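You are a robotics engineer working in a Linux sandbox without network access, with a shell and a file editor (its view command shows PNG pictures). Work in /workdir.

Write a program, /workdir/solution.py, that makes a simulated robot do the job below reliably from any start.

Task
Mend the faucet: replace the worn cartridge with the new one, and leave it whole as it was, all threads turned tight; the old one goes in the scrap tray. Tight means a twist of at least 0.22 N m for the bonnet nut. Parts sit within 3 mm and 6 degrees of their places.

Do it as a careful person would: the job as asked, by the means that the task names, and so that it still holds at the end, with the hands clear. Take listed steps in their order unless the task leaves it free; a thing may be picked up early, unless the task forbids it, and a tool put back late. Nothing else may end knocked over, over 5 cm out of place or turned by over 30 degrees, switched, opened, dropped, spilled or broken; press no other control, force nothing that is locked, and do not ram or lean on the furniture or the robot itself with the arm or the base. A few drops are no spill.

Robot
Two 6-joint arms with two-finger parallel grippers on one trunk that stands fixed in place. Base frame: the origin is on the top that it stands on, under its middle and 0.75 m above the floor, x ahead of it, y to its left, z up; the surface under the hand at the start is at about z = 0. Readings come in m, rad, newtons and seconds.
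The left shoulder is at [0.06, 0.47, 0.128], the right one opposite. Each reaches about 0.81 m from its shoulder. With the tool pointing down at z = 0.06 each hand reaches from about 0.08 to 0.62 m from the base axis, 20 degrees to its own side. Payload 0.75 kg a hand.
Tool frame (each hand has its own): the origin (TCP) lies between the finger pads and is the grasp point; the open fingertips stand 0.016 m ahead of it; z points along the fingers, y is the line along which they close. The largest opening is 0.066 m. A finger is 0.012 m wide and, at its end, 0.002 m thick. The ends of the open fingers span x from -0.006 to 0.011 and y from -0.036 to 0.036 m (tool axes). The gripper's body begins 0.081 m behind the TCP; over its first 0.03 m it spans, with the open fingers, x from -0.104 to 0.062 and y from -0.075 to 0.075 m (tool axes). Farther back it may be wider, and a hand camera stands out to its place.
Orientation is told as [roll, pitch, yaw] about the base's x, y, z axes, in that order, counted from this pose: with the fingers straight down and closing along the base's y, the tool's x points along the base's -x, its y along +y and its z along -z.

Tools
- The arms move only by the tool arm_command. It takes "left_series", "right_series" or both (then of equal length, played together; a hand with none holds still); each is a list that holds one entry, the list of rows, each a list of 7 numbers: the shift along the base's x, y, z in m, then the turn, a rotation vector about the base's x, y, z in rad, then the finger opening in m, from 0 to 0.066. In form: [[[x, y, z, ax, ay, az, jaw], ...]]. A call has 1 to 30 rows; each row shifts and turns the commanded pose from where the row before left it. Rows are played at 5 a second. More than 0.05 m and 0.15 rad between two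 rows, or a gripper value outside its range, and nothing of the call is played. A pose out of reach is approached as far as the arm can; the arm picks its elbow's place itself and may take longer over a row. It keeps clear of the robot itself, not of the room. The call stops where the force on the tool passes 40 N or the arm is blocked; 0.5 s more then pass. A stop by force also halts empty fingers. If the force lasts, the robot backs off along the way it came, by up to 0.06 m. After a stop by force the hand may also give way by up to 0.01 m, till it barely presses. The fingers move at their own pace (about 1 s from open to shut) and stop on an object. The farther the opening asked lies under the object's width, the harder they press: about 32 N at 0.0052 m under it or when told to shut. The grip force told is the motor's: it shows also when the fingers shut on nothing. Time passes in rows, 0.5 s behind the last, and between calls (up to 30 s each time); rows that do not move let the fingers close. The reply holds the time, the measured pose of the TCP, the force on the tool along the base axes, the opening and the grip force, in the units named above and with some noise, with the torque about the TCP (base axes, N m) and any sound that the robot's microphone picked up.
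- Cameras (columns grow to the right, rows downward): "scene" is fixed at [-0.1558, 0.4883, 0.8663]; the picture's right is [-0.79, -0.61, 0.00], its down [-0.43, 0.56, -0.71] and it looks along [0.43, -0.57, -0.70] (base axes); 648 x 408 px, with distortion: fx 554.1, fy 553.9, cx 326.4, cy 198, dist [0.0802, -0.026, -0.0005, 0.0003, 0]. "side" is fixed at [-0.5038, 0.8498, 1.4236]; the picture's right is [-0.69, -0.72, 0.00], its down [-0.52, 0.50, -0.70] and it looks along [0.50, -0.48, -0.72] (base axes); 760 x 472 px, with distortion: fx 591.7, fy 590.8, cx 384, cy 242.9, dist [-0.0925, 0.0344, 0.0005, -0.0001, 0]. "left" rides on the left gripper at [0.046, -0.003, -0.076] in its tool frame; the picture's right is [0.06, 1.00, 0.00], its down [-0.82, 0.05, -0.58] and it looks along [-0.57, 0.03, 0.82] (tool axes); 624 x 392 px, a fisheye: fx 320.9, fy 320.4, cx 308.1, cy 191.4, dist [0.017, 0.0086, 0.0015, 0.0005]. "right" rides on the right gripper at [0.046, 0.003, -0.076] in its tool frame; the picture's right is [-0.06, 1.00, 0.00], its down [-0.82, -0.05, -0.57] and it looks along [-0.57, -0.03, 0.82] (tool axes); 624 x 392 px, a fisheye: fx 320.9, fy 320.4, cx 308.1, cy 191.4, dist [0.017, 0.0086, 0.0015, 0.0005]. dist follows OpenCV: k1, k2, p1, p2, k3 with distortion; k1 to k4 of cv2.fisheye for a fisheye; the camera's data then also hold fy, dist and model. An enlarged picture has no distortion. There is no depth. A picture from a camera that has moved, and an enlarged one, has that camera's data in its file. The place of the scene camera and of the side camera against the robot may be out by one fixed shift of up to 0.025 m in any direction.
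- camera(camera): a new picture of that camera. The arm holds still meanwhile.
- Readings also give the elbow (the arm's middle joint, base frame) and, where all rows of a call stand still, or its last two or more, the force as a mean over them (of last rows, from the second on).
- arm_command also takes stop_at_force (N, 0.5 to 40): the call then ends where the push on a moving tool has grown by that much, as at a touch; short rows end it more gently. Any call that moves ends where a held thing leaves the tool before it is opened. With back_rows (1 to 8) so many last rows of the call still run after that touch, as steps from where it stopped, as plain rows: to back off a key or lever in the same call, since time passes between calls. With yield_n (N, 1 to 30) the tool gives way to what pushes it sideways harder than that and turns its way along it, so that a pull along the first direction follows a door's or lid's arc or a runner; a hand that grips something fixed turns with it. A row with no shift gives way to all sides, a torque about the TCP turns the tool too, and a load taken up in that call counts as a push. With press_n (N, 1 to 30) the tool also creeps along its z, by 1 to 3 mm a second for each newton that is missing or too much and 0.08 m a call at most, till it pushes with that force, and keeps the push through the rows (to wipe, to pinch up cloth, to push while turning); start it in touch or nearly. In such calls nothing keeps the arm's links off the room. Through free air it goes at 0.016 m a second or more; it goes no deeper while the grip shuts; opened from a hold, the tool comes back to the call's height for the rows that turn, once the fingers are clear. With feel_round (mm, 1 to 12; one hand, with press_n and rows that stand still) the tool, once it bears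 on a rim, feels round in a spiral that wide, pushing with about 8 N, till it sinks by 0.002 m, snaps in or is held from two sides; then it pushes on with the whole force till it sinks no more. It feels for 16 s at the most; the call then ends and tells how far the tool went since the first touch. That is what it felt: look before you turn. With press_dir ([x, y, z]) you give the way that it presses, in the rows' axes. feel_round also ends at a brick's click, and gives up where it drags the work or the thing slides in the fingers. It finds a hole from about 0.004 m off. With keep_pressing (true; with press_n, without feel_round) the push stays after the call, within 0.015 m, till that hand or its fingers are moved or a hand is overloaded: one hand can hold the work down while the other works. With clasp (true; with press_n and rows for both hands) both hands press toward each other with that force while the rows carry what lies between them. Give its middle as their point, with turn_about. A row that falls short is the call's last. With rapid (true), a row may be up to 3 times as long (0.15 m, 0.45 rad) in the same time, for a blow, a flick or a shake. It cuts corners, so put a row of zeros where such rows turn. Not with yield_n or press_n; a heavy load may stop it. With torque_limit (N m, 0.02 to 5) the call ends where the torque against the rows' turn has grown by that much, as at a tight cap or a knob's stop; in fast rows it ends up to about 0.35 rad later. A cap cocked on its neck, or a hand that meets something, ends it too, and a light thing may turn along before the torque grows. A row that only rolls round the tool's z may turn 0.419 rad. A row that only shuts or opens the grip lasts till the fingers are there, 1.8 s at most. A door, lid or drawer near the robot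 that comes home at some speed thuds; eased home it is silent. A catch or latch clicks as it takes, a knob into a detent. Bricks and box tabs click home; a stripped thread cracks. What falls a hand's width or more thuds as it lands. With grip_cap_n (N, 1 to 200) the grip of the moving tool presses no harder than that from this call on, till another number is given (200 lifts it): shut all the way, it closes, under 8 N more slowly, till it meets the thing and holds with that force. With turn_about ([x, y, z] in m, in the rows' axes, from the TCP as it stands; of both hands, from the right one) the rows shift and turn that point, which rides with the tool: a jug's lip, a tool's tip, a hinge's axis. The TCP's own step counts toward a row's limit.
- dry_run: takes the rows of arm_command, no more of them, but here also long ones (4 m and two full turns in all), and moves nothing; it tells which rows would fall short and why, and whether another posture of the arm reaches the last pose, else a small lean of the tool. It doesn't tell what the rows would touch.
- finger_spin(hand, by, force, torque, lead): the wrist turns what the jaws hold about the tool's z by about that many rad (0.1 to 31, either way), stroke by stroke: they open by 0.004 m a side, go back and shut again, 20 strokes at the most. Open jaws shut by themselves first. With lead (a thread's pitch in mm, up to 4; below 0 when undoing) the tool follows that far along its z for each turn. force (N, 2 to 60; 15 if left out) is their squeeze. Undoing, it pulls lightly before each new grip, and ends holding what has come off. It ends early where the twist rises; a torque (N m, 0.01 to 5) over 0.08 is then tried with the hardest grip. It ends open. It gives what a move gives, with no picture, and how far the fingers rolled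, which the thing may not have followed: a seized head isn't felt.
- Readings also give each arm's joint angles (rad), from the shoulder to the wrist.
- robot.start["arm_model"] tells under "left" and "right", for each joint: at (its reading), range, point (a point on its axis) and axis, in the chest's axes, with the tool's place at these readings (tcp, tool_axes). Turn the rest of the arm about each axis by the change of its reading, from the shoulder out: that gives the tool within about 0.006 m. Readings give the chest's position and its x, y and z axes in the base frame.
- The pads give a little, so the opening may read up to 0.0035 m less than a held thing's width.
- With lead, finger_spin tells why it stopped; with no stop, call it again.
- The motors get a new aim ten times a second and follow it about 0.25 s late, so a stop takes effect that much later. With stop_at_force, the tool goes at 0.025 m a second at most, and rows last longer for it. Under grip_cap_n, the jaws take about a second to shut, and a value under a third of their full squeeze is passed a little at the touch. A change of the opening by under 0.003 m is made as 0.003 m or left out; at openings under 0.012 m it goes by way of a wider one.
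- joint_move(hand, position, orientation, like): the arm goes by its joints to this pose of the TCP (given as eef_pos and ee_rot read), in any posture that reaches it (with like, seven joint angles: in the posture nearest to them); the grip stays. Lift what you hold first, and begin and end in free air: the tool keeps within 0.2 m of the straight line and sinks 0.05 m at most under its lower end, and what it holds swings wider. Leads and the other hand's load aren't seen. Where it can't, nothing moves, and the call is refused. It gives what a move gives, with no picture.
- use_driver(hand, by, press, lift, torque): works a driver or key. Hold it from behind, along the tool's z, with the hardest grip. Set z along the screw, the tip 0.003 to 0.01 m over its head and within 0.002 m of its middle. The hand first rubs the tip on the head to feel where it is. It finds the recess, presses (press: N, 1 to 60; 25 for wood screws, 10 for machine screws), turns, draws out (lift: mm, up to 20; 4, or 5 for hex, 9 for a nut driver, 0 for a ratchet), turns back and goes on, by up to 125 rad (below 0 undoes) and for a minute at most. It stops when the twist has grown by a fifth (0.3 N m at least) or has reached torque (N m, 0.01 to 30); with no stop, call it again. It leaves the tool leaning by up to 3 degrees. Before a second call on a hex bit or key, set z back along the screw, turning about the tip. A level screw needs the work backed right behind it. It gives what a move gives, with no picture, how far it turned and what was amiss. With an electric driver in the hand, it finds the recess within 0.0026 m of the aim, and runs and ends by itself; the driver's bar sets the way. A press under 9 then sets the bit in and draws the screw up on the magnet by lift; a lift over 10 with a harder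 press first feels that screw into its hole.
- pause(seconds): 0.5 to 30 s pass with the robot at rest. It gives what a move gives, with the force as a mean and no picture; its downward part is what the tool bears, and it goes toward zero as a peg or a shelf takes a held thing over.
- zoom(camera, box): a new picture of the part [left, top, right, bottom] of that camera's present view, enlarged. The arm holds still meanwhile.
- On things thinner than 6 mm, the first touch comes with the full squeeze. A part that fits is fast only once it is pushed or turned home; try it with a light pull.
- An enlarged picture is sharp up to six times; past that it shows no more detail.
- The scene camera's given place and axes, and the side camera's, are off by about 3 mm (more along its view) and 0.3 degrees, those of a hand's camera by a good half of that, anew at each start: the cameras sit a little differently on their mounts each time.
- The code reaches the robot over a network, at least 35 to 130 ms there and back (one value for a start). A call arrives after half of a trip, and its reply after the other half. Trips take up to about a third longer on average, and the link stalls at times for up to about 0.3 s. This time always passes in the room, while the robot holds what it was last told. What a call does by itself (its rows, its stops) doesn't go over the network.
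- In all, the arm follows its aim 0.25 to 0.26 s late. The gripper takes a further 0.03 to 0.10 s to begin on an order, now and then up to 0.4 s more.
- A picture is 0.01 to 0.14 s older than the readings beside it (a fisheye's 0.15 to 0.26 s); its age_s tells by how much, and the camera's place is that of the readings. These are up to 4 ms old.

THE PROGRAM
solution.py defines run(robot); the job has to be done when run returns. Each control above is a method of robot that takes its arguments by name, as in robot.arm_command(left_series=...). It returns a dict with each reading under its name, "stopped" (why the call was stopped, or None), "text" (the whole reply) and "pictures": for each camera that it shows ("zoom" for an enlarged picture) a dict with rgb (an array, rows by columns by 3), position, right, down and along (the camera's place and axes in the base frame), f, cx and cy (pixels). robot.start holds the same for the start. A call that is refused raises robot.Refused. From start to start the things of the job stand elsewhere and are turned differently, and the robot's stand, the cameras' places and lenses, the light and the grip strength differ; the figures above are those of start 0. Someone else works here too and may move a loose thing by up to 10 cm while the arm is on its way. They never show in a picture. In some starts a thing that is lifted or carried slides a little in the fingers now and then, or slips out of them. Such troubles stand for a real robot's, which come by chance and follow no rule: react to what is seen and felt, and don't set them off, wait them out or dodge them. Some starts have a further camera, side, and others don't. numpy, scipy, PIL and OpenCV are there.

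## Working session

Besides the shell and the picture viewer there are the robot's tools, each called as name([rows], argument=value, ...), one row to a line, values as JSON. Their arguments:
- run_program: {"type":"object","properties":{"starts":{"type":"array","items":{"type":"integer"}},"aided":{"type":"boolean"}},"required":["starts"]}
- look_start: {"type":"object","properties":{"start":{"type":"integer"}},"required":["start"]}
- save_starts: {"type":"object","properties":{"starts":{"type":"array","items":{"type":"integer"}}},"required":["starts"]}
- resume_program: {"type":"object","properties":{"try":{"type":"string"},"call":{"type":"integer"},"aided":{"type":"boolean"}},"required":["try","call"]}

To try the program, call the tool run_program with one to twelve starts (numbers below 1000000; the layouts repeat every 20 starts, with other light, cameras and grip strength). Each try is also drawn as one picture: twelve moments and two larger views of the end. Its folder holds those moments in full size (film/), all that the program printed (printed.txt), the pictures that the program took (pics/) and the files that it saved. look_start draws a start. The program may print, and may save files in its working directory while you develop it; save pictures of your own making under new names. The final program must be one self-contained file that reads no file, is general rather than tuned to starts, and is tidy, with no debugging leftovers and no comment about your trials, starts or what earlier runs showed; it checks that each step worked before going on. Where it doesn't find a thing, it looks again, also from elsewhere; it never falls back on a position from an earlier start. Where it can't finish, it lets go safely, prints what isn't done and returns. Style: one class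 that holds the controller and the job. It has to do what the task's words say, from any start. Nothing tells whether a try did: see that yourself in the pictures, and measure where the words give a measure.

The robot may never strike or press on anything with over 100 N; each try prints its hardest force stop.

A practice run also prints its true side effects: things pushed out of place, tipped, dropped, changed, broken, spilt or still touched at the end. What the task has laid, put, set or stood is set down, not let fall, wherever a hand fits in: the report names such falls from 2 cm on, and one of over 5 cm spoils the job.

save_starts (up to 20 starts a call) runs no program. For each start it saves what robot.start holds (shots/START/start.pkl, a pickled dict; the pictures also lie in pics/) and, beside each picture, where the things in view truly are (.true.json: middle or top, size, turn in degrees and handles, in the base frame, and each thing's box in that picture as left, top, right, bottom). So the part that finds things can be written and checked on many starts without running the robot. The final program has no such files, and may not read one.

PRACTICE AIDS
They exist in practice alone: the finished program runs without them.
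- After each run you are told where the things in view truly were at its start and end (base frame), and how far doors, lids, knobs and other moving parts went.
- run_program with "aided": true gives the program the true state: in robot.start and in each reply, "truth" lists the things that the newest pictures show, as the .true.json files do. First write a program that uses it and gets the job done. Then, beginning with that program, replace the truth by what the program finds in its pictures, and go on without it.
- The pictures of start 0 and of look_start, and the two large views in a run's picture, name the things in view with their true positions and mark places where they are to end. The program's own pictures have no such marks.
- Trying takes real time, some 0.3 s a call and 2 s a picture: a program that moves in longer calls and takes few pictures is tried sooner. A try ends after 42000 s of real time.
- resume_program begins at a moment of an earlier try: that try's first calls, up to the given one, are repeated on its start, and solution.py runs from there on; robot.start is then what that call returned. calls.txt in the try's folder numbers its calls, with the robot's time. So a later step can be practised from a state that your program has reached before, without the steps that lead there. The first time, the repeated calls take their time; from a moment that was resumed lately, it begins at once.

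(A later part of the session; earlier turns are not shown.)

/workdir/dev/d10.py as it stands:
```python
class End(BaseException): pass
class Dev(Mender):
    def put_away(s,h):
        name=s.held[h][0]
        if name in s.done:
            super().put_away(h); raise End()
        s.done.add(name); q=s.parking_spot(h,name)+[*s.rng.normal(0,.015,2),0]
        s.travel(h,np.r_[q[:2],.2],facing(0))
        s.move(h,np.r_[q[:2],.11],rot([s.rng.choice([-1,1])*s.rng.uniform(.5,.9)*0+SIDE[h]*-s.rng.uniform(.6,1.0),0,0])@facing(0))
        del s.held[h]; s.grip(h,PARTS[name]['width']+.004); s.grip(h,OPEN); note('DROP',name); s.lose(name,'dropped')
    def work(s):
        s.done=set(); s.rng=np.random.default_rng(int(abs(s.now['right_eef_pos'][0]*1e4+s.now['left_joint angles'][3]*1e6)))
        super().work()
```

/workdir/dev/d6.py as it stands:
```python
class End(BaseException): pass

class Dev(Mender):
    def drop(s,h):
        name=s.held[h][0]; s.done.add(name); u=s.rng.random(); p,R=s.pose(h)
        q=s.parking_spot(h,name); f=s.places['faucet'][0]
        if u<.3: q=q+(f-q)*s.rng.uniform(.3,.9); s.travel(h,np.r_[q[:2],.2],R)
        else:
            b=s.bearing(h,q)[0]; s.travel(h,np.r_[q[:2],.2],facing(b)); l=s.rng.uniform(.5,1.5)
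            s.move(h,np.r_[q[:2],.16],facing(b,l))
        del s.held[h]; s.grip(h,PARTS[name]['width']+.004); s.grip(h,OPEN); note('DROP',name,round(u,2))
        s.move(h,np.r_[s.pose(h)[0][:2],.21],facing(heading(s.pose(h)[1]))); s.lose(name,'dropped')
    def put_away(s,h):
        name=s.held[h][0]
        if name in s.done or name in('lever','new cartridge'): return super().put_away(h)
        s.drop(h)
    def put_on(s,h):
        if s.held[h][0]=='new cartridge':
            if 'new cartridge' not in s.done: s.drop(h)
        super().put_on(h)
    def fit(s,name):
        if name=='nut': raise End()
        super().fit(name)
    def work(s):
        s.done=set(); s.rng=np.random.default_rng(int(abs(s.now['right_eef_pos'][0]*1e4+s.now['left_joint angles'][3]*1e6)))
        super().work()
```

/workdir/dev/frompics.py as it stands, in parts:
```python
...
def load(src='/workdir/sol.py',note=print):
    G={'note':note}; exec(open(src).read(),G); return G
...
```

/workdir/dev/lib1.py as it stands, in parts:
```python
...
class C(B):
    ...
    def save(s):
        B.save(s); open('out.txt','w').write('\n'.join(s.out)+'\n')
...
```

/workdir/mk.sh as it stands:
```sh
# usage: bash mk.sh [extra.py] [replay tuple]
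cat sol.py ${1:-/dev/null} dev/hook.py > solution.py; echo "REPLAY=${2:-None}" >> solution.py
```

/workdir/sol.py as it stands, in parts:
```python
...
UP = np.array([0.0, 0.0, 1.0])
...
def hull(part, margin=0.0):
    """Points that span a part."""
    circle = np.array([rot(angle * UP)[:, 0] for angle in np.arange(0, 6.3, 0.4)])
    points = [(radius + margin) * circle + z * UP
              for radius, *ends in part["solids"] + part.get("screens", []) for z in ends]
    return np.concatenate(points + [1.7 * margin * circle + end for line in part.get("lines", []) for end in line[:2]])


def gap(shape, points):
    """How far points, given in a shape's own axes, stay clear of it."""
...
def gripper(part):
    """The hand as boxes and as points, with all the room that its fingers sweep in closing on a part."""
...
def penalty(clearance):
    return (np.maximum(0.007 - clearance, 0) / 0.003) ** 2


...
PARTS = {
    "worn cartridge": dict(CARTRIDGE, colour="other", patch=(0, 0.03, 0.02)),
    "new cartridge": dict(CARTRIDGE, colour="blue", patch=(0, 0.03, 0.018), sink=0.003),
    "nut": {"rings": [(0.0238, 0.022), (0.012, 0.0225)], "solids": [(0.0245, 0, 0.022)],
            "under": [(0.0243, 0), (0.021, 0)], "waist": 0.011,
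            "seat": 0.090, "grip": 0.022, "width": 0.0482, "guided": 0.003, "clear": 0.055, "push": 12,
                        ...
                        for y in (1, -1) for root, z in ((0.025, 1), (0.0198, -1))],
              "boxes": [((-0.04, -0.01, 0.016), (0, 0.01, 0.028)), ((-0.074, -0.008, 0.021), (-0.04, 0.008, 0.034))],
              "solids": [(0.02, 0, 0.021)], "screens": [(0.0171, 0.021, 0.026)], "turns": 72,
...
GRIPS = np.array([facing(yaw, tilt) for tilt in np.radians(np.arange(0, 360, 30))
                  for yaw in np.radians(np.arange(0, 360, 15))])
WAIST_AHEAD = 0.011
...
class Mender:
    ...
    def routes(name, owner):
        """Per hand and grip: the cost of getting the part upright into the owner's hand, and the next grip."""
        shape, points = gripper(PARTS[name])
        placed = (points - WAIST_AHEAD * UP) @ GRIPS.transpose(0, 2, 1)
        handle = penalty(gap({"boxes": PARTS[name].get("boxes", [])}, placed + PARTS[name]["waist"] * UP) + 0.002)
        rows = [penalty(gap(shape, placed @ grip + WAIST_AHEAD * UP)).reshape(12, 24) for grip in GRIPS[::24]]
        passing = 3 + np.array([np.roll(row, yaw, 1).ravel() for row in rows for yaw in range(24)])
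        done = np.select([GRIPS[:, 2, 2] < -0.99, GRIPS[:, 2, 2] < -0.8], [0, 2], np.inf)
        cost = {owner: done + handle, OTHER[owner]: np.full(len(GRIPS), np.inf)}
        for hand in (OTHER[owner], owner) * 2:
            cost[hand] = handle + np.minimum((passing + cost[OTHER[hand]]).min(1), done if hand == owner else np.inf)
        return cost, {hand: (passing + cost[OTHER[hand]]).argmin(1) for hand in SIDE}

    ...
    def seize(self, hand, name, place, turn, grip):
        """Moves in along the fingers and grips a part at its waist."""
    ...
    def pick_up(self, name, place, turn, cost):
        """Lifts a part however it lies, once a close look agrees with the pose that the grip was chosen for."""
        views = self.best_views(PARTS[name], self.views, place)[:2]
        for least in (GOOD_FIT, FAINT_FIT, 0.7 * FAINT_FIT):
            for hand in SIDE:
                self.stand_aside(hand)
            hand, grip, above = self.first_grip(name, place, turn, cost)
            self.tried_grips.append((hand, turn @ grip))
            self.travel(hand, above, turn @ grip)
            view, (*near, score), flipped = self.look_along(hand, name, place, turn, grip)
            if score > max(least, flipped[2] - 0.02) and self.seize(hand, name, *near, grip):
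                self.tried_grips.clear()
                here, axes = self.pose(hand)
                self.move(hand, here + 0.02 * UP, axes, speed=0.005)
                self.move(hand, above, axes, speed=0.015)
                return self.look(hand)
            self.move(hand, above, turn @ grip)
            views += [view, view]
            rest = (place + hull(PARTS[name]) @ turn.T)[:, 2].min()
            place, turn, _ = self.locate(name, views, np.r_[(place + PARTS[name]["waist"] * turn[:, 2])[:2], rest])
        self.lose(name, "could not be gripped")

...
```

run_program(starts=[101,102,104,108,109,54], aided=true)

```text
start 101: the program ran to its end; ended at 1118 s after 667 calls; force stops 0; side effects: none; picture: runs/039_start101/film.png
truly, at the start (base frame, m): spare faucet middle [0.177, -0.023, 0.05], turned -62.0 degrees; new cartridge middle [0.225, 0.183, 0.042], turned 123.0 degrees; trim dome middle [0.204, -0.009, 0.105], turned -62.0 degrees; mixer lever middle [0.18, -0.021, 0.144], turned -62.0 degrees; scrap tray top [0.26, -0.23, 0.004], turned -78.0 degrees; faucet leaflet middle [0.463, 0.023, 0.133], turned -92.0 degrees; scrap tray middle [0.26, -0.23, 0.013], turned -78.0 degrees; parts tray middle [0.26, 0.245, 0.005], turned -90.0 degrees
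truly, at the end (base frame, m): spare faucet middle [0.178, -0.023, 0.05], turned -63.0 degrees; new cartridge middle [0.225, 0.183, 0.042], turned 123.0 degrees; trim dome middle [0.204, -0.01, 0.105], turned -63.0 degrees; mixer lever middle [0.087, -0.188, 0.018], turned -93.0 degrees; worn cartridge middle [0.205, -0.009, 0.104], turned -63.0 degrees; scrap tray top [0.26, -0.23, 0.004], turned -78.0 degrees; scrap tray middle [0.26, -0.23, 0.013], turned -78.0 degrees; parts tray middle [0.26, 0.245, 0.005], turned -90.0 degrees; orange t-shirt middle [0.336, 0.503, 0.036], its own corners (two of the hem, then the upper outer ends) [[0.34, 0.424, 0.005], [0.332, 0.496, 0.005], [0.434, 0.552, 0.005], [0.259, 0.448, 0.005]], the middle of its top edge [0.359, 0.587, 0.009], 21% lying open; washing tub middle [0.345, 0.5, 0.035], turned -90.0 degrees; faucet leaflet middle [0.463, 0.023, 0.133], turned -92.0 degrees
Trouble: the lever dropped.
Trouble: the lever could not be gripped.
Trouble: the lever could not be righted.
Trouble: the lever slipped out of the fingers.
662 <run_path>.End

start 102: the program ran to its end; ended at 1664 s after 1052 calls; force stops 0; side effects: none; picture: runs/039_start102/film.png
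truly, at the start (base frame, m): spare faucet middle [0.191, 0.019, 0.05], turned -88.0 degrees; new cartridge middle [0.202, 0.295, 0.042], turned -137.0 degrees; trim dome middle [0.221, 0.02, 0.105], turned -88.0 degrees; mixer lever middle [0.194, 0.019, 0.144], turned -88.0 degrees; scrap tray top [0.272, -0.211, 0.004], turned -75.0 degrees; faucet leaflet middle [0.47, 0.121, 0.133], turned -87.0 degrees; parts tray middle [0.203, 0.28, 0.005], turned -95.0 degrees; scrap tray middle [0.272, -0.211, 0.013], turned -75.0 degrees; orange t-shirt middle [0.336, 0.553, 0.036], its own corners (two of the hem, then the upper outer ends) [[0.34, 0.474, 0.005], [0.332, 0.546, 0.005], [0.434, 0.602, 0.005], [0.259, 0.498, 0.005]], the middle of its top edge [0.359, 0.637, 0.009], 21% lying open; washing tub middle [0.345, 0.55, 0.035], turned -90.0 degrees
truly, at the end (base frame, m): spare faucet middle [0.198, 0.024, 0.05], turned -90.0 degrees; new cartridge middle [0.195, 0.287, 0.042], turned -133.0 degrees; trim dome middle [0.227, 0.024, 0.105], turned -89.0 degrees; mixer lever middle [0.134, 0.171, 0.021], turned -49.0 degrees; worn cartridge middle [0.227, 0.024, 0.104], turned -90.0 degrees; scrap tray top [0.272, -0.211, 0.004], turned -75.0 degrees; orange t-shirt middle [0.336, 0.553, 0.036], its own corners (two of the hem, then the upper outer ends) [[0.34, 0.474, 0.005], [0.332, 0.546, 0.005], [0.434, 0.602, 0.005], [0.259, 0.498, 0.005]], the middle of its top edge [0.359, 0.637, 0.009], 21% lying open; washing tub middle [0.345, 0.55, 0.035], turned -90.0 degrees; parts tray middle [0.197, 0.272, 0.005], turned -91.0 degrees; scrap tray middle [0.272, -0.211, 0.013], turned -75.0 degrees
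Trouble: the lever dropped.
Trouble: the lever could not be gripped.
Trouble: the lever could not be gripped.
Trouble: the lever could not be gripped.
Trouble: the lever could not be gripped.
Trouble: the lever could not be gripped.
Trouble: the lever could not be gripped.
Not done: remove the lever, remove the dome, remove the nut, remove the worn cartridge, fit the new cartridge, fit the nut, fit the dome, fit the lever

start 104: the program ran to its end; ended at 286 s after 176 calls; force stops 0; side effects: none; picture: runs/039_start104/film.png
truly, at the start (base frame, m): spare faucet middle [0.283, -0.082, 0.05], turned -78.0 degrees; new cartridge middle [0.379, 0.125, 0.042], turned 130.0 degrees; trim dome middle [0.312, -0.076, 0.105], turned -78.0 degrees; mixer lever middle [0.286, -0.082, 0.144], turned -78.0 degrees; scrap tray top [0.308, -0.305, 0.004], turned -84.0 degrees; orange t-shirt middle [0.436, 0.453, 0.036], its own corners (two of the hem, then the upper outer ends) [[0.44, 0.374, 0.005], [0.432, 0.446, 0.005], [0.534, 0.502, 0.005], [0.359, 0.398, 0.005]], the middle of its top edge [0.459, 0.537, 0.009], 21% lying open; washing tub middle [0.445, 0.45, 0.035], turned -90.0 degrees; scrap tray middle [0.308, -0.305, 0.013], turned -84.0 degrees; faucet leaflet middle [0.577, -0.095, 0.133], turned -89.0 degrees; parts tray middle [0.358, 0.204, 0.005], turned -92.0 degrees
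truly, at the end (base frame, m): spare faucet middle [0.283, -0.082, 0.05], turned -78.0 degrees; new cartridge middle [0.379, 0.125, 0.042], turned 130.0 degrees; trim dome middle [0.312, -0.076, 0.105], turned -78.0 degrees; mixer lever middle [0.089, -0.112, 0.018], turned -91.0 degrees; worn cartridge middle [0.312, -0.076, 0.104], turned -78.0 degrees; scrap tray top [0.308, -0.305, 0.004], turned -84.0 degrees; scrap tray middle [0.308, -0.305, 0.013], turned -84.0 degrees; orange t-shirt middle [0.436, 0.453, 0.036], its own corners (two of the hem, then the upper outer ends) [[0.44, 0.374, 0.005], [0.432, 0.446, 0.005], [0.534, 0.502, 0.005], [0.359, 0.398, 0.005]], the middle of its top edge [0.459, 0.537, 0.009], 21% lying open; washing tub middle [0.445, 0.45, 0.035], turned -90.0 degrees; parts tray middle [0.358, 0.204, 0.005], turned -92.0 degrees
Trouble: the lever dropped.
176 <run_path>.End

start 108: the program ran to its end; ended at 537 s after 329 calls; force stops 0; side effects: none; picture: runs/039_start108/film.png
truly, at the start (base frame, m): spare faucet middle [0.187, -0.073, 0.05], turned -103.0 degrees; new cartridge middle [0.231, 0.124, 0.042], turned 163.0 degrees; trim dome middle [0.216, -0.079, 0.105], turned -103.0 degrees; mixer lever middle [0.19, -0.073, 0.144], turned -103.0 degrees; scrap tray top [0.226, -0.293, 0.004], turned -85.0 degrees; faucet leaflet middle [0.474, -0.059, 0.133], turned -93.0 degrees; parts tray middle [0.249, 0.201, 0.005], turned -96.0 degrees; scrap tray middle [0.226, -0.293, 0.013], turned -85.0 degrees
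truly, at the end (base frame, m): spare faucet middle [0.187, -0.073, 0.05], turned -104.0 degrees; new cartridge middle [0.231, 0.124, 0.042], turned 163.0 degrees; trim dome middle [0.216, -0.08, 0.105], turned -104.0 degrees; mixer lever middle [0.082, -0.224, 0.018], turned -90.0 degrees; worn cartridge middle [0.216, -0.08, 0.104], turned -104.0 degrees; scrap tray top [0.226, -0.293, 0.004], turned -85.0 degrees; scrap tray middle [0.226, -0.293, 0.013], turned -85.0 degrees; parts tray middle [0.249, 0.201, 0.005], turned -96.0 degrees; orange t-shirt middle [0.336, 0.453, 0.036], its own corners (two of the hem, then the upper outer ends) [[0.34, 0.374, 0.005], [0.332, 0.446, 0.005], [0.434, 0.502, 0.005], [0.259, 0.398, 0.005]], the middle of its top edge [0.359, 0.537, 0.009], 21% lying open; washing tub middle [0.345, 0.45, 0.035], turned -90.0 degrees; faucet leaflet middle [0.474, -0.059, 0.133], turned -93.0 degrees
Trouble: the lever dropped.
Trouble: the lever slipped out of the fingers.
326 <run_path>.End

start 109: the program ran to its end; ended at 282 s after 172 calls; force stops 0; side effects: none; picture: runs/039_start109/film.png
truly, at the start (base frame, m): spare faucet middle [0.345, -0.103, 0.05], turned -116.0 degrees; new cartridge middle [0.381, 0.093, 0.042], turned 47.0 degrees; trim dome middle [0.371, -0.116, 0.105], turned -116.0 degrees; mixer lever middle [0.348, -0.104, 0.144], turned -116.0 degrees; scrap tray top [0.329, -0.339, 0.004], turned -96.0 degrees; orange t-shirt middle [0.436, 0.403, 0.036], its own corners (two of the hem, then the upper outer ends) [[0.44, 0.324, 0.005], [0.432, 0.396, 0.005], [0.534, 0.452, 0.005], [0.359, 0.348, 0.005]], the middle of its top edge [0.459, 0.487, 0.009], 21% lying open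; washing tub middle [0.445, 0.4, 0.035], turned -90.0 degrees; scrap tray middle [0.329, -0.339, 0.013], turned -96.0 degrees; faucet leaflet middle [0.579, -0.084, 0.133], turned -89.0 degrees; parts tray middle [0.362, 0.152, 0.005], turned -89.0 degrees
truly, at the end (base frame, m): spare faucet middle [0.345, -0.103, 0.05], turned -116.0 degrees; new cartridge middle [0.381, 0.093, 0.042], turned 47.0 degrees; trim dome middle [0.371, -0.116, 0.105], turned -116.0 degrees; mixer lever middle [0.214, -0.233, 0.018], turned -91.0 degrees; worn cartridge middle [0.371, -0.116, 0.104], turned -116.0 degrees; scrap tray top [0.329, -0.339, 0.004], turned -96.0 degrees; scrap tray middle [0.329, -0.339, 0.013], turned -96.0 degrees; orange t-shirt middle [0.436, 0.403, 0.036], its own corners (two of the hem, then the upper outer ends) [[0.44, 0.324, 0.005], [0.432, 0.396, 0.005], [0.534, 0.452, 0.005], [0.359, 0.348, 0.005]], the middle of its top edge [0.459, 0.487, 0.009], 21% lying open; washing tub middle [0.445, 0.4, 0.035], turned -90.0 degrees; faucet leaflet middle [0.579, -0.084, 0.133], turned -89.0 degrees; parts tray middle [0.362, 0.152, 0.005], turned -89.0 degrees
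Trouble: the lever dropped.
172 <run_path>.End

start 54: the program ran to its end; ended at 292 s after 181 calls; force stops 0; side effects: none; picture: runs/039_start54/film.png
truly, at the start (base frame, m): spare faucet middle [0.286, 0.032, 0.05], turned -56.0 degrees; new cartridge middle [0.295, 0.221, 0.042], turned 80.0 degrees; trim dome middle [0.311, 0.048, 0.105], turned -56.0 degrees; mixer lever middle [0.289, 0.034, 0.144], turned -56.0 degrees; scrap tray top [0.339, -0.192, 0.004], turned -90.0 degrees; faucet leaflet middle [0.525, 0.031, 0.133], turned -88.0 degrees; scrap tray middle [0.339, -0.192, 0.013], turned -90.0 degrees; parts tray middle [0.278, 0.29, 0.005], turned -73.0 degrees
truly, at the end (base frame, m): spare faucet middle [0.286, 0.032, 0.05], turned -56.0 degrees; new cartridge middle [0.295, 0.221, 0.042], turned 80.0 degrees; trim dome middle [0.311, 0.048, 0.105], turned -56.0 degrees; mixer lever middle [0.096, 0.096, 0.018], turned -90.0 degrees; worn cartridge middle [0.311, 0.048, 0.104], turned -56.0 degrees; scrap tray top [0.339, -0.192, 0.004], turned -90.0 degrees; parts tray middle [0.278, 0.29, 0.005], turned -73.0 degrees; scrap tray middle [0.339, -0.192, 0.013], turned -90.0 degrees; faucet leaflet middle [0.525, 0.031, 0.133], turned -88.0 degrees
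Trouble: the lever dropped.
181 <run_path>.End
```

```bash
cd /workdir; for r in runs/039*; do echo == $r; grep -E '# (grip|seize|TROUBLE|along|set|lever)|Error' $r/out.txt | cut -c1-120; grep -E 'cam .*lever' $r/out.txt | sed -n 45p | grep -oE 'lever[^|]*'; done
```

```text
== runs/039_start101
    # TROUBLE the lever dropped 
    # grip right (0, 17) 16.1 5.0 1
    # along [ 0.2 -1.2  1.2] [ 0.   0.5 -0.1] 0.46 0.0 [ 0.0946 -0.0802 -0.0006]
    # seize 0.0272
    # grip right (0, 5) 17.7 6.6 2
    # along [-10.4  -3.2  -2.1] [-0.3  1.2  1.2] 0.14 0.0 [ 0.1056 -0.0797  0.0023]
    # grip right (11, 20) 19.1 10.7 31
    # along [ 3.5 12.5  4.9] [ 0.7 -0.6 -0.8] 0.12 0.14 [ 0.108  -0.0807 -0.0027]
    # TROUBLE the lever could not be gripped 
    # grip right (4, 5) 30.6 8.4 37
    # along [-0.7  0.3 -0.2] [ 0.2 -1.3 -0.4] 0.3 0.15 [ 0.1094 -0.0963  0.0195]
    # seize 0.0393
    # along [ 2.4 -1.  -0.8] [0.6 0.2 0.4] 0.16 0.17 [ 0.286  -0.0039  0.2861]
    # seize 0.0393
    # along [-2.5  3.5  1.7] [ 0.  -0.8  1.5] 0.22 0.14 [ 0.2815 -0.0029  0.2952]
    # seize 0.0421
    # along [-2.8  3.2  1.7] [ 0.4 -1.1  1.2] 0.21 0.11 [ 0.282  -0.0039  0.2942]
    # seize 0.042
    # along [-3.9  3.4  0.1] [ 0.9 -0.2  0.4] 0.26 0.16 [ 0.2795 -0.0049  0.292 ]
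    # seize 0.0391
    # TROUBLE the lever could not be righted 
    # grip left (7, 4) 5.0 1.4 33
    # along [-0.1  2.   2. ] [ 0.2  1.  -2.1] 0.37 0.19 [ 0.1371 -0.1977  0.0262]
    # seize 0.0379
    # along [-2.4  1.8 -1.6] [ 1.5  1.  -4.4] 0.39 0.19 [0.2831 0.0079 0.2865]
    # seize 0.0378
    # TROUBLE the lever slipped out of the fingers 
    # grip right (6, 10) 10.1 0.8 5
    # along [-0.7  0.7  2.2] [ 0.6 -1.5  1.2] 0.36 0.21 [ 0.0132 -0.2656  0.0259]
    # seize 0.0392
    # along [ 1.2  1.7 -0.5] [ 0.   0.  -0.7] 0.19 0.09 [ 0.279  -0.0054  0.2944]
    # seize 0.0379
    # along [1.1 2.5 0.7] [ 1.  -0.1 -5.7] 0.53 0.27 [0.2837 0.0035 0.2801]
    # seize 0.0391
    # set [ 115.  -187.6   -0.4]
    # lever [ 115.6 -188.4   -0.4] -2.9 0.46
lever [78, -60, 18] -146 0 
== runs/039_start102
    # TROUBLE the lever dropped 
    # grip left (9, 17) 19.0 0.2 14
    # along [-1.8 -0.   0.6] [-0.4 -0.5 -0.7] 0.33 0.13 [0.1362 0.1558 0.0161]
    # seize 0.0436
    # grip left (3, 6) 19.3 0.9 9
    # along [ 0.1 -5.3  5.5] [-0.   0.1 -0.4] 0.09 0.16 [0.1366 0.1488 0.0108]
    # grip left (3, 5) 19.8 1.0 22
    # along [ 4.1 -7.8 -3.6] [-0.4  0.3  0.4] 0.2 0.15 [0.1468 0.1369 0.0092]
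    # seize 0.0254
    # TROUBLE the lever could not be gripped 
    # grip left (9, 17) 25.0 0.3 13
    # along [-1.8 -0.3  1.2] [-0.1 -0.3 -0.6] 0.3 0.08 [0.1342 0.1556 0.0156]
    # seize 0.0421
    # grip left (3, 6) 29.3 4.9 6
    # along [-0.5  0.6 -4.1] [0.7 1.3 0.2] 0.2 0.22 [0.1335 0.1554 0.018 ]
    # grip left (9, 16) 21.3 5.4 18
    # along [ 2.6 11.1  2. ] [ 0.4  0.9 -0.8] 0.29 0.18 [0.1368 0.1302 0.0083]
    # seize 0.0055
    # TROUBLE the lever could not be gripped 
    # grip left (2, 5) 25.2 4.3 32
    # along [0.6 1.5 2.2] [-0.3  0.6  0. ] 0.32 0.12 [0.1247 0.1571 0.0144]
    # seize 0.0
    # grip left (10, 19) 17.3 1.2 30
    # along [ 6.   0.8 -5.5] [ 0.4 -0.3 -1.1] 0.23 0.05 [0.1086 0.1843 0.0133]
    # seize 0.0
    # grip left (9, 6) 34.9 4.5 12
    # along [6.1 1.9 0.3] [-0.1 -0.1 -0.1] 0.16 0.12 [0.146  0.1554 0.0106]
    # seize 0.0
    # TROUBLE the lever could not be gripped 
    # grip right (3, 8) 24.5 18.4 25
    # along [-3.  -1.   6.5] [-0.4  0.4  1.3] 0.25 0.24 [0.1249 0.1525 0.0103]
    # seize 0.0
    # grip left (4, 7) 29.1 0.6 21
    # along [ 4.1 11.7  0.5] [-0.5  0.2  1.1] 0.3 0.13 [0.1532 0.1422 0.0122]
    # seize 0.0277
    # grip left (8, 17) 30.6 2.4 27
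    # along [-4.2 -3.7 -4.8] [ 0.  -0.1  0.2] 0.21 0.13 [0.1429 0.1419 0.0126]
    # seize 0.0274
    # TROUBLE the lever could not be gripped 
    # grip left (9, 17) 41.1 10.4 27
    # along [-0.8 -1.7 -0.6] [ 0.1 -0.4  1.6] 0.35 0.12 [0.1309 0.1504 0.0149]
    # seize 0.0
    # grip left (9, 17) 42.7 6.0 22
    # along [-0.2 -0.1  0.1] [ 0.3 -0.1 -0.1] 0.34 0.16 [0.1306 0.1508 0.0145]
    # seize 0.0
    # grip left (3, 5) 42.4 5.7 22
    # along [-2.5 -0.4  0.3] [-0.2  0.4  0.1] 0.27 0.25 [0.1331 0.1499 0.0146]
    # seize 0.0
    # TROUBLE the lever could not be gripped 
    # grip left (9, 17) 51.3 8.6 26
    # along [ 0.1 -0.9 -0.2] [-0.4 -0.4  1.7] 0.28 0.19 [0.1324 0.149  0.0153]
    # seize 0.0
    # grip left (5, 19) 37.4 6.0 34
    # along [0.2 1.6 0.6] [ 0.4  0.1 -0.5] 0.22 0.19 [0.1402 0.1514 0.0203]
    # seize 0.0
    # grip left (7, 7) 30.2 4.8 35
    # along [ 2.7  1.4 -0.1] [-0.3  0.3  1.4] 0.12 0.06 [0.1386 0.1541 0.021 ]
    # TROUBLE the lever could not be gripped 
lever [149, 185, 21] -83 90 
== runs/039_start104
    # TROUBLE the lever dropped 
    # grip right (0, 12) 0.0 0.0 1
    # along [-0.4  0.   0.7] [-0.1  0.4 -0.9] 0.43 0.0 [ 0.1302 -0.1928 -0.0015]
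    # seize 0.0392
    # set [ 116.8 -112.    -1.3]
    # lever [ 115.8 -112.1   -0.3] -0.9 0.4
lever [107, -205, 18] -63 0 
== runs/039_start108
    # TROUBLE the lever dropped 
    # grip right (6, 1) 8.9 0.0 3
    # along [-0.8  0.1  0.6] [-0.7 -0.6 -0.7] 0.46 0.22 [-0.009  -0.1786  0.0276]
    # seize 0.0376
    # TROUBLE the lever slipped out of the fingers 
    # grip right (6, 1) 8.9 0.0 5
    # along [-1.3 -0.2  1.4] [ 0.3 -0.2  1.3] 0.48 0.25 [-0.0172 -0.2076  0.0273]
    # seize 0.0382
    # along [2.6 2.1 1. ] [-0.3 -0.6 -0.5] 0.2 0.09 [ 0.2779 -0.0052  0.2898]
    # seize 0.038
    # along [-2.   5.1  7.3] [-1.7 -0.5  5. ] 0.53 0.28 [0.2837 0.0127 0.2801]
    # seize 0.0376
    # set [ 103.9 -223.6    0.4]
    # lever [ 104.7 -225.4   -0.1] 0.8 0.49
lever [-20, -200, 14] 146 175 
== runs/039_start109
    # TROUBLE the lever dropped 
    # grip right (0, 0) 0.0 0.0 1
    # along [-1.5  0.5  1.5] [ 0.3 -0.6  0.2] 0.48 0.0 [ 0.1573 -0.0661 -0.0017]
    # seize 0.0392
    # set [ 244.9 -231.5   -0.6]
    # lever [ 245.3 -231.8   -0.5] -0.7 0.43
lever [126, -62, 18] -100 0 
== runs/039_start54
    # TROUBLE the lever dropped 
    # grip left (0, 0) 0.0 0.0 1
    # along [-0.5  0.8  1.3] [-0.4 -0.6 -0.1] 0.47 0.0 [ 0.1503  0.1749 -0.0016]
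    # seize 0.0391
    # set [131.7  95.9  -1.4]
    # lever [131.7  95.8  -0.3] -0.1 0.44
lever [116, 185, 18] -114 0 
```

```bash
cd /workdir; awk '/# grip/{c++} c==1' runs/039_start102/out.txt | cut -c1-200 | sed -n 1,40p; ls runs/039_start102/pics | grep png | sed -n 47,54p; ls runs/039_start101/pics | grep png | sed -n 47,110p | tr '\n' ' '
```

```text
    # grip left (9, 17) 19.0 0.2 14
129 l move<travel<pick_up p=[140.7 177.5 193.5] z=[  3.1 -12.6] yaw=-174.5 F=[-0.7, 4.4, -2.4] Tz=0.04 o=0.066 
130 l move<look_along<pick_up p=[141.5 169.3  92.6] z=[  4.2 -14.2] yaw=-175.3 F=[-0.6, -1.3, 3.5] Tz=-0.01 o=0.066 
131 cam left |faucet [193, 22, 50] -87 0 |new [202, 295, 42] -137 0 |dome [222, 24, 105] -87 0 |nut [223, 24, 102] -87 0 |lever [149, 185, 21] -83 90 |worn [223, 24, 104] -87 0
    # along [-1.8 -0.   0.6] [-0.4 -0.5 -0.7] 0.33 0.13 [0.1362 0.1558 0.0161]
132 l move<steer<descend p=[140.1 172.2  86.1] z=[  4.  -14.2] yaw=-175.1 F=[-0.7, -0.9, 4.0] Tz=-0.04 o=0.066 
133 l move<steer<descend p=[139.8 172.1  80.1] z=[  3.9 -14. ] yaw=-174.3 F=[-0.2, -1.0, 3.9] Tz=-0.04 o=0.066 
134 l move<steer<descend p=[140.  171.9  75. ] z=[  3.9 -14. ] yaw=-174.2 F=[0.0, -0.9, 4.4] Tz=-0.03 o=0.066 
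135 l move<steer<descend p=[140.6 169.3  68.6] z=[  3.8 -14. ] yaw=-174.0 F=[0.2, -0.3, 4.1] Tz=0.0 o=0.066 
136 l move<steer<descend p=[140.4 167.7  63.3] z=[  3.5 -13.9] yaw=-174.2 F=[0.1, -1.1, 3.8] Tz=-0.04 o=0.066 
137 l move<steer<descend p=[140.8 167.3  57.4] z=[  3.4 -13.9] yaw=-174.2 F=[-1.1, -0.3, 3.8] Tz=-0.04 o=0.066 
138 l move<steer<descend p=[142.1 164.9  51.9] z=[  3.4 -13.9] yaw=-174.1 F=[-0.7, -1.1, 3.8] Tz=-0.02 o=0.066 
139 l move<steer<descend p=[143.7 163.8  46.8] z=[  3.9 -13.9] yaw=-173.6 F=[0.5, -1.1, 3.7] Tz=0.06 o=0.066 
140 l move<steer<descend p=[143.  163.2  39.7] z=[  4.  -13.9] yaw=-174.0 F=[1.9, -0.4, 3.2] Tz=0.07 o=0.066 
141 l move<steer<descend p=[141.1 162.6  36.4] z=[  3.5 -13.9] yaw=-174.4 F=[-0.9, -0.6, 2.9] Tz=-0.03 o=0.066 
142 l move<steer<descend p=[141.9 161.8  33.3] z=[  3.3 -13.8] yaw=-174.5 F=[0.2, 0.1, 4.2] Tz=-0.04 o=0.066 
143 l move<steer<descend p=[143.9 160.5  31.6] z=[  3.9 -14. ] yaw=-174.0 F=[0.5, -1.4, 3.4] Tz=0.0 o=0.066 
144 l move<steer<descend p=[143.5 159.3  29. ] z=[  3.8 -14.1] yaw=-174.1 F=[0.5, -0.4, 3.8] Tz=-0.03 o=0.066 
145 l move<steer<descend p=[143.6 159.2  27.5] z=[  3.7 -14. ] yaw=-174.1 F=[0.0, 1.8, 7.6] Tz=-0.05 o=0.066 
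    # miss [ 0.2  0.2 -0.3]
146 l grip<seize<pick_up p=[143.  159.8  25.2] z=[  3.7 -13.5] yaw=-177.8 F=[0.1, 2.6, 0.7] Tz=-0.43 o=0.0436 
    # seize 0.0436
147 l grip<seize<pick_up p=[143.6 155.7  27.7] z=[  3.5 -14.5] yaw=-174.5 F=[0.2, -4.8, 3.2] Tz=-0.06 o=0.065 
148 l move<seize<pick_up p=[139.  180.3  77.3] z=[  3.2 -12.6] yaw=-174.0 F=[0.2, -0.9, -4.8] Tz=0.04 o=0.0656 
149 l move<pick_up<recover p=[143.1 170.9 197.5] z=[  4.2 -13.1] yaw=-174.4 F=[0.3, -0.6, -3.5] Tz=-0.03 o=0.0656 
    # spot [ 0.1459  0.1569 -0.0031] [(4, 0.17), (23, 0.14), (58, 0.2), (41, 0.12), (93, 0.22), (93, 0.23), (139, 0.13), (117, 0.19), (154, 0.14), (154, 0.14), (126, 0.14), (91, 0.27), (89, 0.39), (89
150 l move<travel<stand_aside p=[237.8 477.3 287.1] z=[-1.3  1.6] yaw=-0.4 F=[-3.9, -0.7, -4.6] Tz=0.0 o=0.0656 
151 r move<travel<stand_aside p=[ 239.6 -480.1  280.5] z=[ 0.1 -0.2] yaw=-0.1 F=[0.7, -0.6, 0.4] Tz=0.05 o=0.066 
138_right.png
140_right.png
142_right.png
144_right.png
146_right.png
156_left.png
183_left.png
191_left.png
141_right.png 143_right.png 145_right.png 156_right.png 192_right.png 201_right.png 208_left.png 210_left.png 212_left.png 214_left.png 217_left.png 219_left.png 221_left.png 223_left.png 225_left.png 227_left.png 229_left.png 234_right.png 236_right.png 238_right.png 240_right.png 242_right.png 244_right.png 246_right.png 249_right.png 251_right.png 253_right.png 255_right.png 264_right.png 282_right.png 291_left.png 313_left.png 323_right.png 346_left.png 355_right.png 377_left.png 386_right.png 407_right.png 443_left.png 446_left.png 448_left.png 450_left.png 452_left.png 454_left.png 456_left.png 458_left.png 460_left.png 462_left.png 464_left.png 468_right.png 470_right.png 472_right.png 475_right.png 477_right.png 479_right.png 481_right.png 483_right.png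 485_right.png 487_right.png 489_right.png 498_left.png 515_left.png 525_right.png 545_right.png 
```

```bash
cd /workdir; python3 - <<'E'
from PIL import Image
F=['runs/039_start102/pics/156_left.png','runs/039_start102/pics/183_left.png','runs/039_start101/pics/282_right.png','runs/039_start101/pics/291_left.png','runs/039_start101/pics/323_right.png','runs/039_start101/pics/313_left.png']
W=Image.new('RGB',(624*3,392*2))
for i,f in enumerate(F): W.paste(Image.open(f),(624*(i%3),392*(i//3)))
W.save('/tmp/a.png')
E
grep -E '# (grip|seize|miss|TROUBLE|along|hold)' runs/039_start101/out.txt | sed -n 14,44p | cut -c1-120
```

```text
    # grip right (4, 5) 30.6 8.4 37
    # along [-0.7  0.3 -0.2] [ 0.2 -1.3 -0.4] 0.3 0.15 [ 0.1094 -0.0963  0.0195]
    # miss [-1.5 -0.4 -2.3]
    # seize 0.0393
    # hold lever [-5.7 -0.1  8.5] [-0.4 -6.5 -1.3] 0.23
    # along [ 2.4 -1.  -0.8] [0.6 0.2 0.4] 0.16 0.17 [ 0.286  -0.0039  0.2861]
    # miss [-0.6  0.6 -0.1]
    # seize 0.0393
    # hold lever [-1.7 -0.4  6.3] [0.1 1.3 4.1] 0.23
    # along [-2.5  3.5  1.7] [ 0.  -0.8  1.5] 0.22 0.14 [ 0.2815 -0.0029  0.2952]
    # miss [-0.3  0.   1. ]
    # seize 0.0421
    # hold lever [1.8 0.6 1.7] [-1.5  8.2  0.2] 0.23
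    # along [-2.8  3.2  1.7] [ 0.4 -1.1  1.2] 0.21 0.11 [ 0.282  -0.0039  0.2942]
    # miss [0.3 0.2 0.4]
    # seize 0.042
    # hold lever [1.7 0.1 1.3] [-0.2  8.9 -0.2] 0.27
    # along [-3.9  3.4  0.1] [ 0.9 -0.2  0.4] 0.26 0.16 [ 0.2795 -0.0049  0.292 ]
    # miss [-0.5  0.7 -0.4]
    # seize 0.0391
    # hold lever [-3.4 -0.9  0.7] [-0.2 -0.7 -0.7] 0.27
    # TROUBLE the lever could not be righted 
    # grip left (7, 4) 5.0 1.4 33
    # along [-0.1  2.   2. ] [ 0.2  1.  -2.1] 0.37 0.19 [ 0.1371 -0.1977  0.0262]
    # miss [0.  1.3 0.4]
    # seize 0.0379
    # hold lever [-0.1  1.6 -0.5] [ 0.1 -1.  -0.6] 0.29
    # along [-2.4  1.8 -1.6] [ 1.5  1.  -4.4] 0.39 0.19 [0.2831 0.0079 0.2865]
    # miss [-0.4 -0.6 -0.1]
    # seize 0.0378
    # hold lever [-2.1 -1.   2.6] [ 0.7 -2.  -1.9] 0.38
```

View /tmp/a.png

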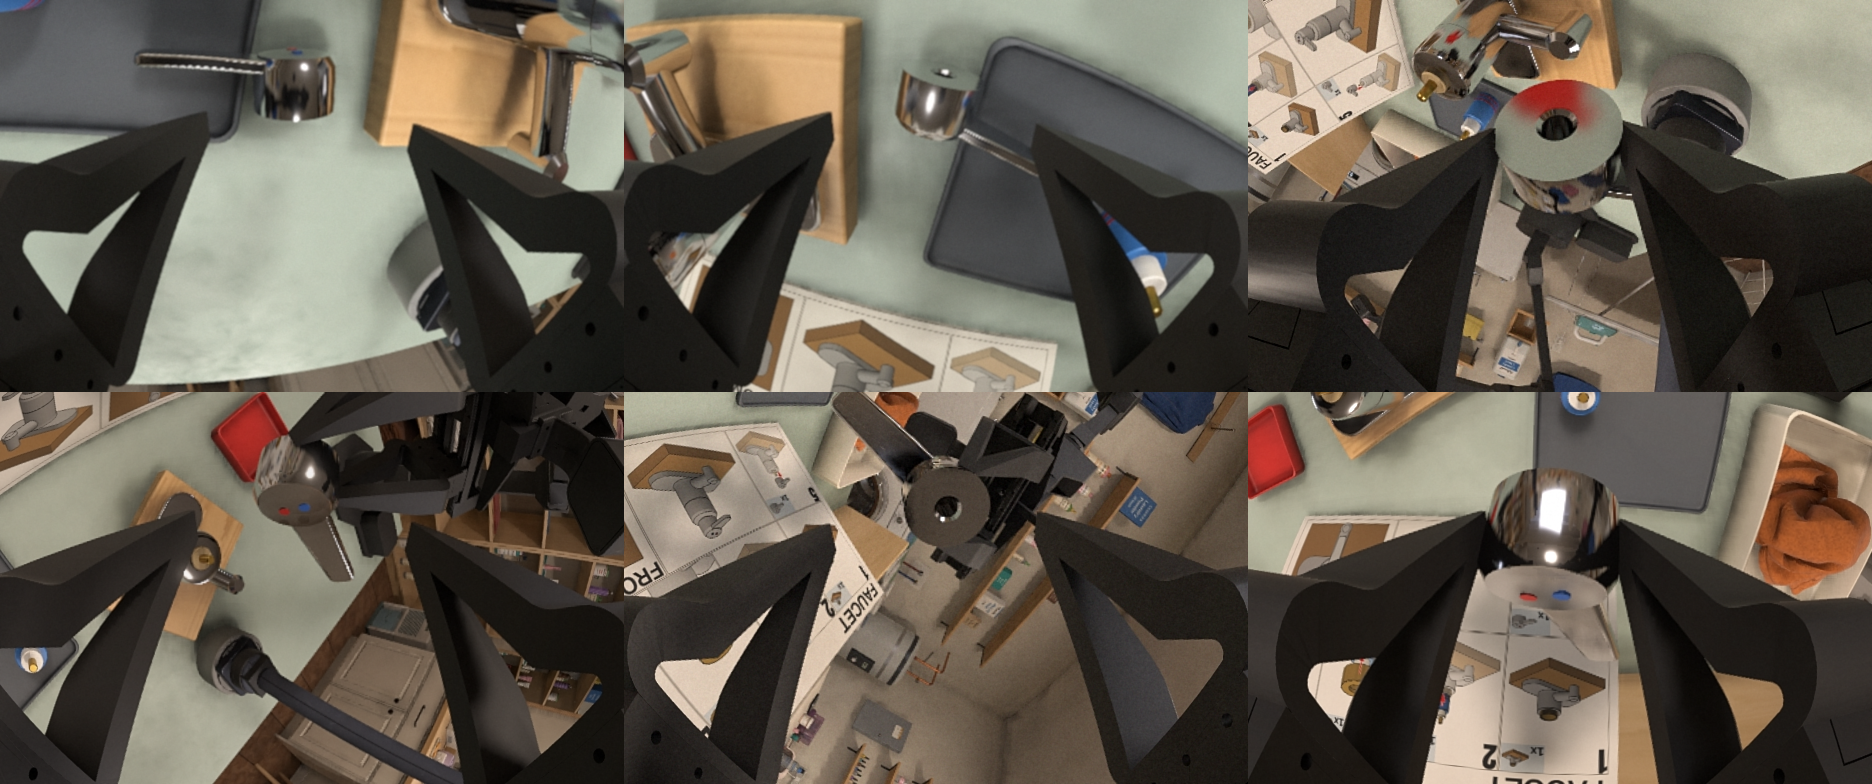

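```bash
cd /workdir/dev; cat > g6.py <<'E'
from g0 import *
G=load(note=lambda *a:0); globals().update(G); name='lever'
shape,points=gripper(PARTS[name]); placed=(points-WAIST_AHEAD*UP)@GRIPS.transpose(0,2,1)+PARTS[name]['waist']*UP
np.set_printoptions(precision=0,linewidth=200)
for boxes in (PARTS[name]['boxes'],[((-0.04, -0.01, 0.019), (0, 0.01, 0.029)), ((-0.074, -0.008, 0.022), (-0.04, 0.008, 0.034))]):
    g=gap({'boxes':boxes},placed); print((g*1000).reshape(12,24)[:7]); 
    inside=(gap({'boxes':boxes},placed[:,:,None])<0).sum(1); print(inside.reshape(12,24)[:7])
c,_=Mender.routes(name,'right'); print(c['right'].reshape(12,24)[:7])
E
python3 g6.py
```

```text
[[10.  6.  2. -4. -5. -5. -5. -5. -5. -4.  2.  6. 10.  6.  2. -4. -5. -5. -5. -5. -5. -4.  2.  6.]
 [10.  2. -5. -5. -4. -6. -6. -5. -3.  0.  5.  8. 10.  8.  5.  0. -3. -5. -6. -6. -4. -5. -5.  2.]
 [ 7. -2. -5. -5. -5. -5. -5. -2. -0.  2.  4.  7. 10.  7.  4.  2. -0. -2. -5. -5. -5. -5. -5. -2.]
 [10. -6. -5. -6. -3. -3. -1.  0.  1.  1.  5.  8. 10.  8.  5.  1.  1.  0. -1. -3. -3. -6. -5. -6.]
 [10.  6.  3.  2.  1. -1. -1. -1. -1.  3.  6.  8. 10.  8.  6.  3. -1. -1. -1. -1.  1.  2.  3.  6.]
 [10.  8.  5.  2.  0.  0.  0.  0.  3.  4.  5.  7. 10.  7.  5.  4.  3.  0.  0.  0.  0.  2.  5.  8.]
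 [10.  8.  4.  3.  3.  3.  3.  3.  3.  3.  4.  8. 10.  8.  4.  3.  3.  3.  3.  3.  3.  3.  4.  8.]]
[[ 0  0  0  3 12 35 48 35 12  3  0  0  0  0  0  3 12 35 48 35 12  3  0  0]
 [ 0  0  5 15 32 44 31 18  5  0  0  0  0  0  0  0  5 18 31 44 32 15  5  0]
 [ 0  4 12 23 34 36 17  7  1  0  0  0  0  0  0  0  1  7 17 36 34 23 12  4]
 [ 0  6 12 18 18 12  6  0  0  0  0  0  0  0  0  0  0  0  3 12 18 18 12  6]
 [ 0  0  0  0  0  3  3  4  1  0  0  0  0  0  0  0  1  4  3  3  0  0  0  0]
 [ 0  0  0  0  0  0  0  0  0  0  0  0  0  0  0  0  0  0  0  0  0  0  0  0]
 [ 0  0  0  0  0  0  0  0  0  0  0  0  0  0  0  0  0  0  0  0  0  0  0  0]]
[[10.  6.  2. -4. -4. -4. -4. -4. -4. -4.  2.  6. 10.  6.  2. -4. -4. -4. -4. -4. -4. -4.  2.  6.]
 [10.  1. -4. -5. -4. -6. -5. -3. -2.  2.  5.  8. 10.  8.  5.  2. -2. -3. -5. -6. -4. -5. -4.  1.]
 [ 7. -2. -4. -5. -5. -4. -3. -1.  1.  4.  6.  7. 10.  7.  6.  4.  1. -1. -3. -4. -5. -5. -4. -2.]
 [10. -6. -4. -4. -2. -0.  2.  2.  4.  4.  5.  8. 10.  8.  5.  4.  4.  2.  2. -0. -2. -4. -4. -6.]
 [10.  7.  6.  5.  2.  2.  2.  2.  2.  4.  6.  8. 10.  8.  6.  4.  2.  2.  2.  2.  2.  5.  6.  7.]
 [10.  8.  6.  3.  3.  3.  3.  3.  3.  6.  7.  8. 10.  8.  7.  6.  3.  3.  3.  3.  3.  3.  6.  8.]
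 [10.  8.  6.  6.  6.  6.  6.  6.  6.  6.  6.  8. 10.  8.  6.  6.  6.  6.  6.  6.  6.  6.  6.  8.]]
[[ 0  0  0  2  8 26 36 26  8  2  0  0  0  0  0  2  8 26 36 26  8  2  0  0]
 [ 0  0  4 13 28 37 23 13  3  0  0  0  0  0  0  0  3 13 23 37 28 13  4  0]
 [ 0  3 10 15 22 23 11  1  0  0  0  0  0  0  0  0  0  1 11 23 22 15 10  3]
 [ 0  6 10 13  6  3  0  0  0  0  0  0  0  0  0  0  0  0  0  3  6 13 10  6]
 [ 0  0  0  0  0  0  0  0  0  0  0  0  0  0  0  0  0  0  0  0  0  0  0  0]
 [ 0  0  0  0  0  0  0  0  0  0  0  0  0  0  0  0  0  0  0  0  0  0  0  0]
 [ 0  0  0  0  0  0  0  0  0  0  0  0  0  0  0  0  0  0  0  0  0  0  0  0]]
[[ 0.  0.  1.  9. 11. 11. 11. 11. 11.  9.  1.  0.  0.  0.  1.  9. 11. 11. 11. 11. 11.  9.  1.  0.]
 [ 2.  3. 13. 13. 11. 16. 15. 14.  8.  4.  2.  2.  2.  2.  2.  4.  8. 14. 15. 16. 11. 13. 13.  3.]
 [ 6. 12. 17. 18. 18. 21. 25. 16. 11.  8.  6.  6.  6.  6.  6.  8. 11. 16. 25. 21. 18. 18. 17. 12.]
 [ 6. 19. 18. 20. 16. 19. 18. 15. 10.  9.  6.  6.  6.  6.  6.  9. 10. 15. 18. 19. 16. 20. 18. 19.]
 [22. 23. 22. 19. 19. 22. 24. 22. 21. 19. 20. 21. 24. 21. 20. 19. 21. 22. 24. 22. 19. 19. 22. 23.]
 [16. 13. 12. 13. 19. 19. 21. 20. 18. 17. 16. 12. 12. 12. 16. 17. 18. 20. 21. 19. 19. 13. 12. 13.]
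 [10.  9.  9. 14. 14. 17. 18. 17. 14. 14.  9.  9. 10.  9.  9. 14. 14. 17. 18. 17. 14. 14.  9.  9.]]
```

```bash
cd /workdir && python3 - <<'E'
s=open('sol.py').read()
def rep(a,b):
    global s
    assert s.count(a)==1,(a,s.count(a)); s=s.replace(a,b)
rep("((-0.04, -0.01, 0.016), (0, 0.01, 0.028)), ((-0.074, -0.008, 0.021), (-0.04, 0.008, 0.034))","((-0.04, -0.01, 0.018), (0, 0.01, 0.029)), ((-0.074, -0.008, 0.022), (-0.04, 0.008, 0.034))")
rep('''        handle = penalty(gap({"boxes": PARTS[name].get("boxes", [])}, placed + PARTS[name]["waist"] * UP) + 0.002)
''','''        clear = gap({"boxes": PARTS[name].get("boxes", [])}, placed + PARTS[name]["waist"] * UP) + 0.002
        handle = penalty(clear) + 50 * (clear < 0)
''')
rep('''            if score > max(least, flipped[2] - 0.02) and self.seize(hand, name, *near, grip):
''','''            near[0][2] = max(near[0][2], -(hull({"solids": PARTS[name]["solids"]}) @ near[1][2]).min())
            if score > max(least, flipped[2] - 0.02) and self.seize(hand, name, *near, grip):
''')
open('sol.py','w').write(s)
E
grep -nE '^12[4-9] ' runs/039_start102/out.txt | cut -c1-90; sed -n 126,132p runs/039_start102/calls.txt;  bash mk.sh dev/d10.py "('039_start102',126)"
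```

```text
133:124 cam right |faucet [193, 22, 50] -87 0 |new [202, 295, 42] -137 0 |dome [222, 24, 1
134:125 r roll<travel<stand_aside p=[ 272.5 -124.2  265.8] z=[0.1 0.5] yaw=3.6 F=[4.4, 6.5
135:126 r move<travel<stand_aside p=[ 240.4 -482.3  289.1] z=[0.3 1.5] yaw=0.4 F=[4.2, -0.
144:127 l move<travel<stand_aside p=[239.4 480.7 283. ] z=[ 0.2 -0.1] yaw=-0.0 F=[3.6, 1.1
145:128 r move<travel<stand_aside p=[ 240.4 -479.8  281.1] z=[-0.1 -0.1] yaw=-0.1 F=[3.4, 
147:129 l move<travel<pick_up p=[140.7 177.5 193.5] z=[  3.1 -12.6] yaw=-174.5 F=[-0.7, 4.
126 203.7 s arm_command
127 234.7 s arm_command
128 235.7 s arm_command
129 235.9 s dry_run
130 241.1 s arm_command
131 242.8 s arm_command
132 242.9 s camera
```

resume_program(try="039_start102", call=126, aided=true)

```text
start 102: the program ran to its end; ended at 361 s after 106 calls; force stops 0; side effects: none; picture: runs/040_start102/film.png
truly, at the start (base frame, m): spare faucet middle [0.191, 0.019, 0.05], turned -88.0 degrees; new cartridge middle [0.202, 0.295, 0.042], turned -137.0 degrees; trim dome middle [0.221, 0.02, 0.105], turned -88.0 degrees; mixer lever middle [0.194, 0.019, 0.144], turned -88.0 degrees; scrap tray top [0.272, -0.211, 0.004], turned -75.0 degrees; faucet leaflet middle [0.47, 0.121, 0.133], turned -87.0 degrees; parts tray middle [0.203, 0.28, 0.005], turned -95.0 degrees; scrap tray middle [0.272, -0.211, 0.013], turned -75.0 degrees; orange t-shirt middle [0.336, 0.553, 0.036], its own corners (two of the hem, then the upper outer ends) [[0.34, 0.474, 0.005], [0.332, 0.546, 0.005], [0.434, 0.602, 0.005], [0.259, 0.498, 0.005]], the middle of its top edge [0.359, 0.637, 0.009], 21% lying open; washing tub middle [0.345, 0.55, 0.035], turned -90.0 degrees
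truly, at the end (base frame, m): spare faucet middle [0.193, 0.022, 0.05], turned -87.0 degrees; new cartridge middle [0.202, 0.293, 0.042], turned -137.0 degrees; trim dome middle [0.222, 0.024, 0.105], turned -87.0 degrees; mixer lever middle [0.035, 0.151, 0.018], turned -88.0 degrees; worn cartridge middle [0.223, 0.024, 0.104], turned -87.0 degrees; scrap tray top [0.272, -0.211, 0.004], turned -75.0 degrees; parts tray middle [0.202, 0.278, 0.005], turned -95.0 degrees; scrap tray middle [0.272, -0.211, 0.013], turned -75.0 degrees; faucet leaflet middle [0.47, 0.121, 0.133], turned -87.0 degrees
Trouble: the lever dropped.
232 <run_path>.End
```

```bash
cd /workdir; r=$(ls -d runs/040*); grep -E '# (grip|miss|seize|TROUBLE|along|hold|set|lever)|Error' $r/out.txt | cut -c1-150 | head -50
```

```text
    # miss [-0.2 -0.3  0.7]
    # TROUBLE the lever dropped 
    # grip left (9, 17) 16.6 0.2 14
    # along [-2.3 -0.9  2.7] [-0.2 -0.4 -0.2] 0.33 0.16 [0.1357 0.1561 0.0139]
    # miss [-1.2 -0.6 -0.8]
    # seize 0.0392
    # hold lever [-2.4  1.5  3.7] [-0.  -6.3 -0.2] 0.35
    # along [-2.1 -2.5  5.3] [ 1.3 -0.1  2.3] 0.37 0.18 [ 0.2775 -0.0009  0.2929]
    # miss [0.1 0.6 1.3]
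    # seize 0.0388
    # hold lever [-0.5 -0.6 -1.7] [ 0.8 -2.4  0.5] 0.26
    # along [-3.3 -1.5  6.3] [0.3 0.  1.2] 0.46 0.2 [ 0.2846 -0.0127  0.286 ]
    # miss [0.4 0.7 0.3]
    # seize 0.0394
    # hold lever [-1.4 -1.6 -0.3] [ 0.  -0.3  1.9] 0.4
    # hold lever [ 1.9  0.7 -1.1] [-1.4  1.5 -0.8] 0.48
    # set [ 63.3 151.8  -0.9]
    # lever [ 62.7 151.3  -1.2] 1.4 0.48
```

```bash
cd /workdir; cp sol.py dev/sol_v10.py; bash mk.sh dev/d6.py; rm -f runs/0[012]*/log.pkl; du -sh runs
```

```text
4.6G	runs
```

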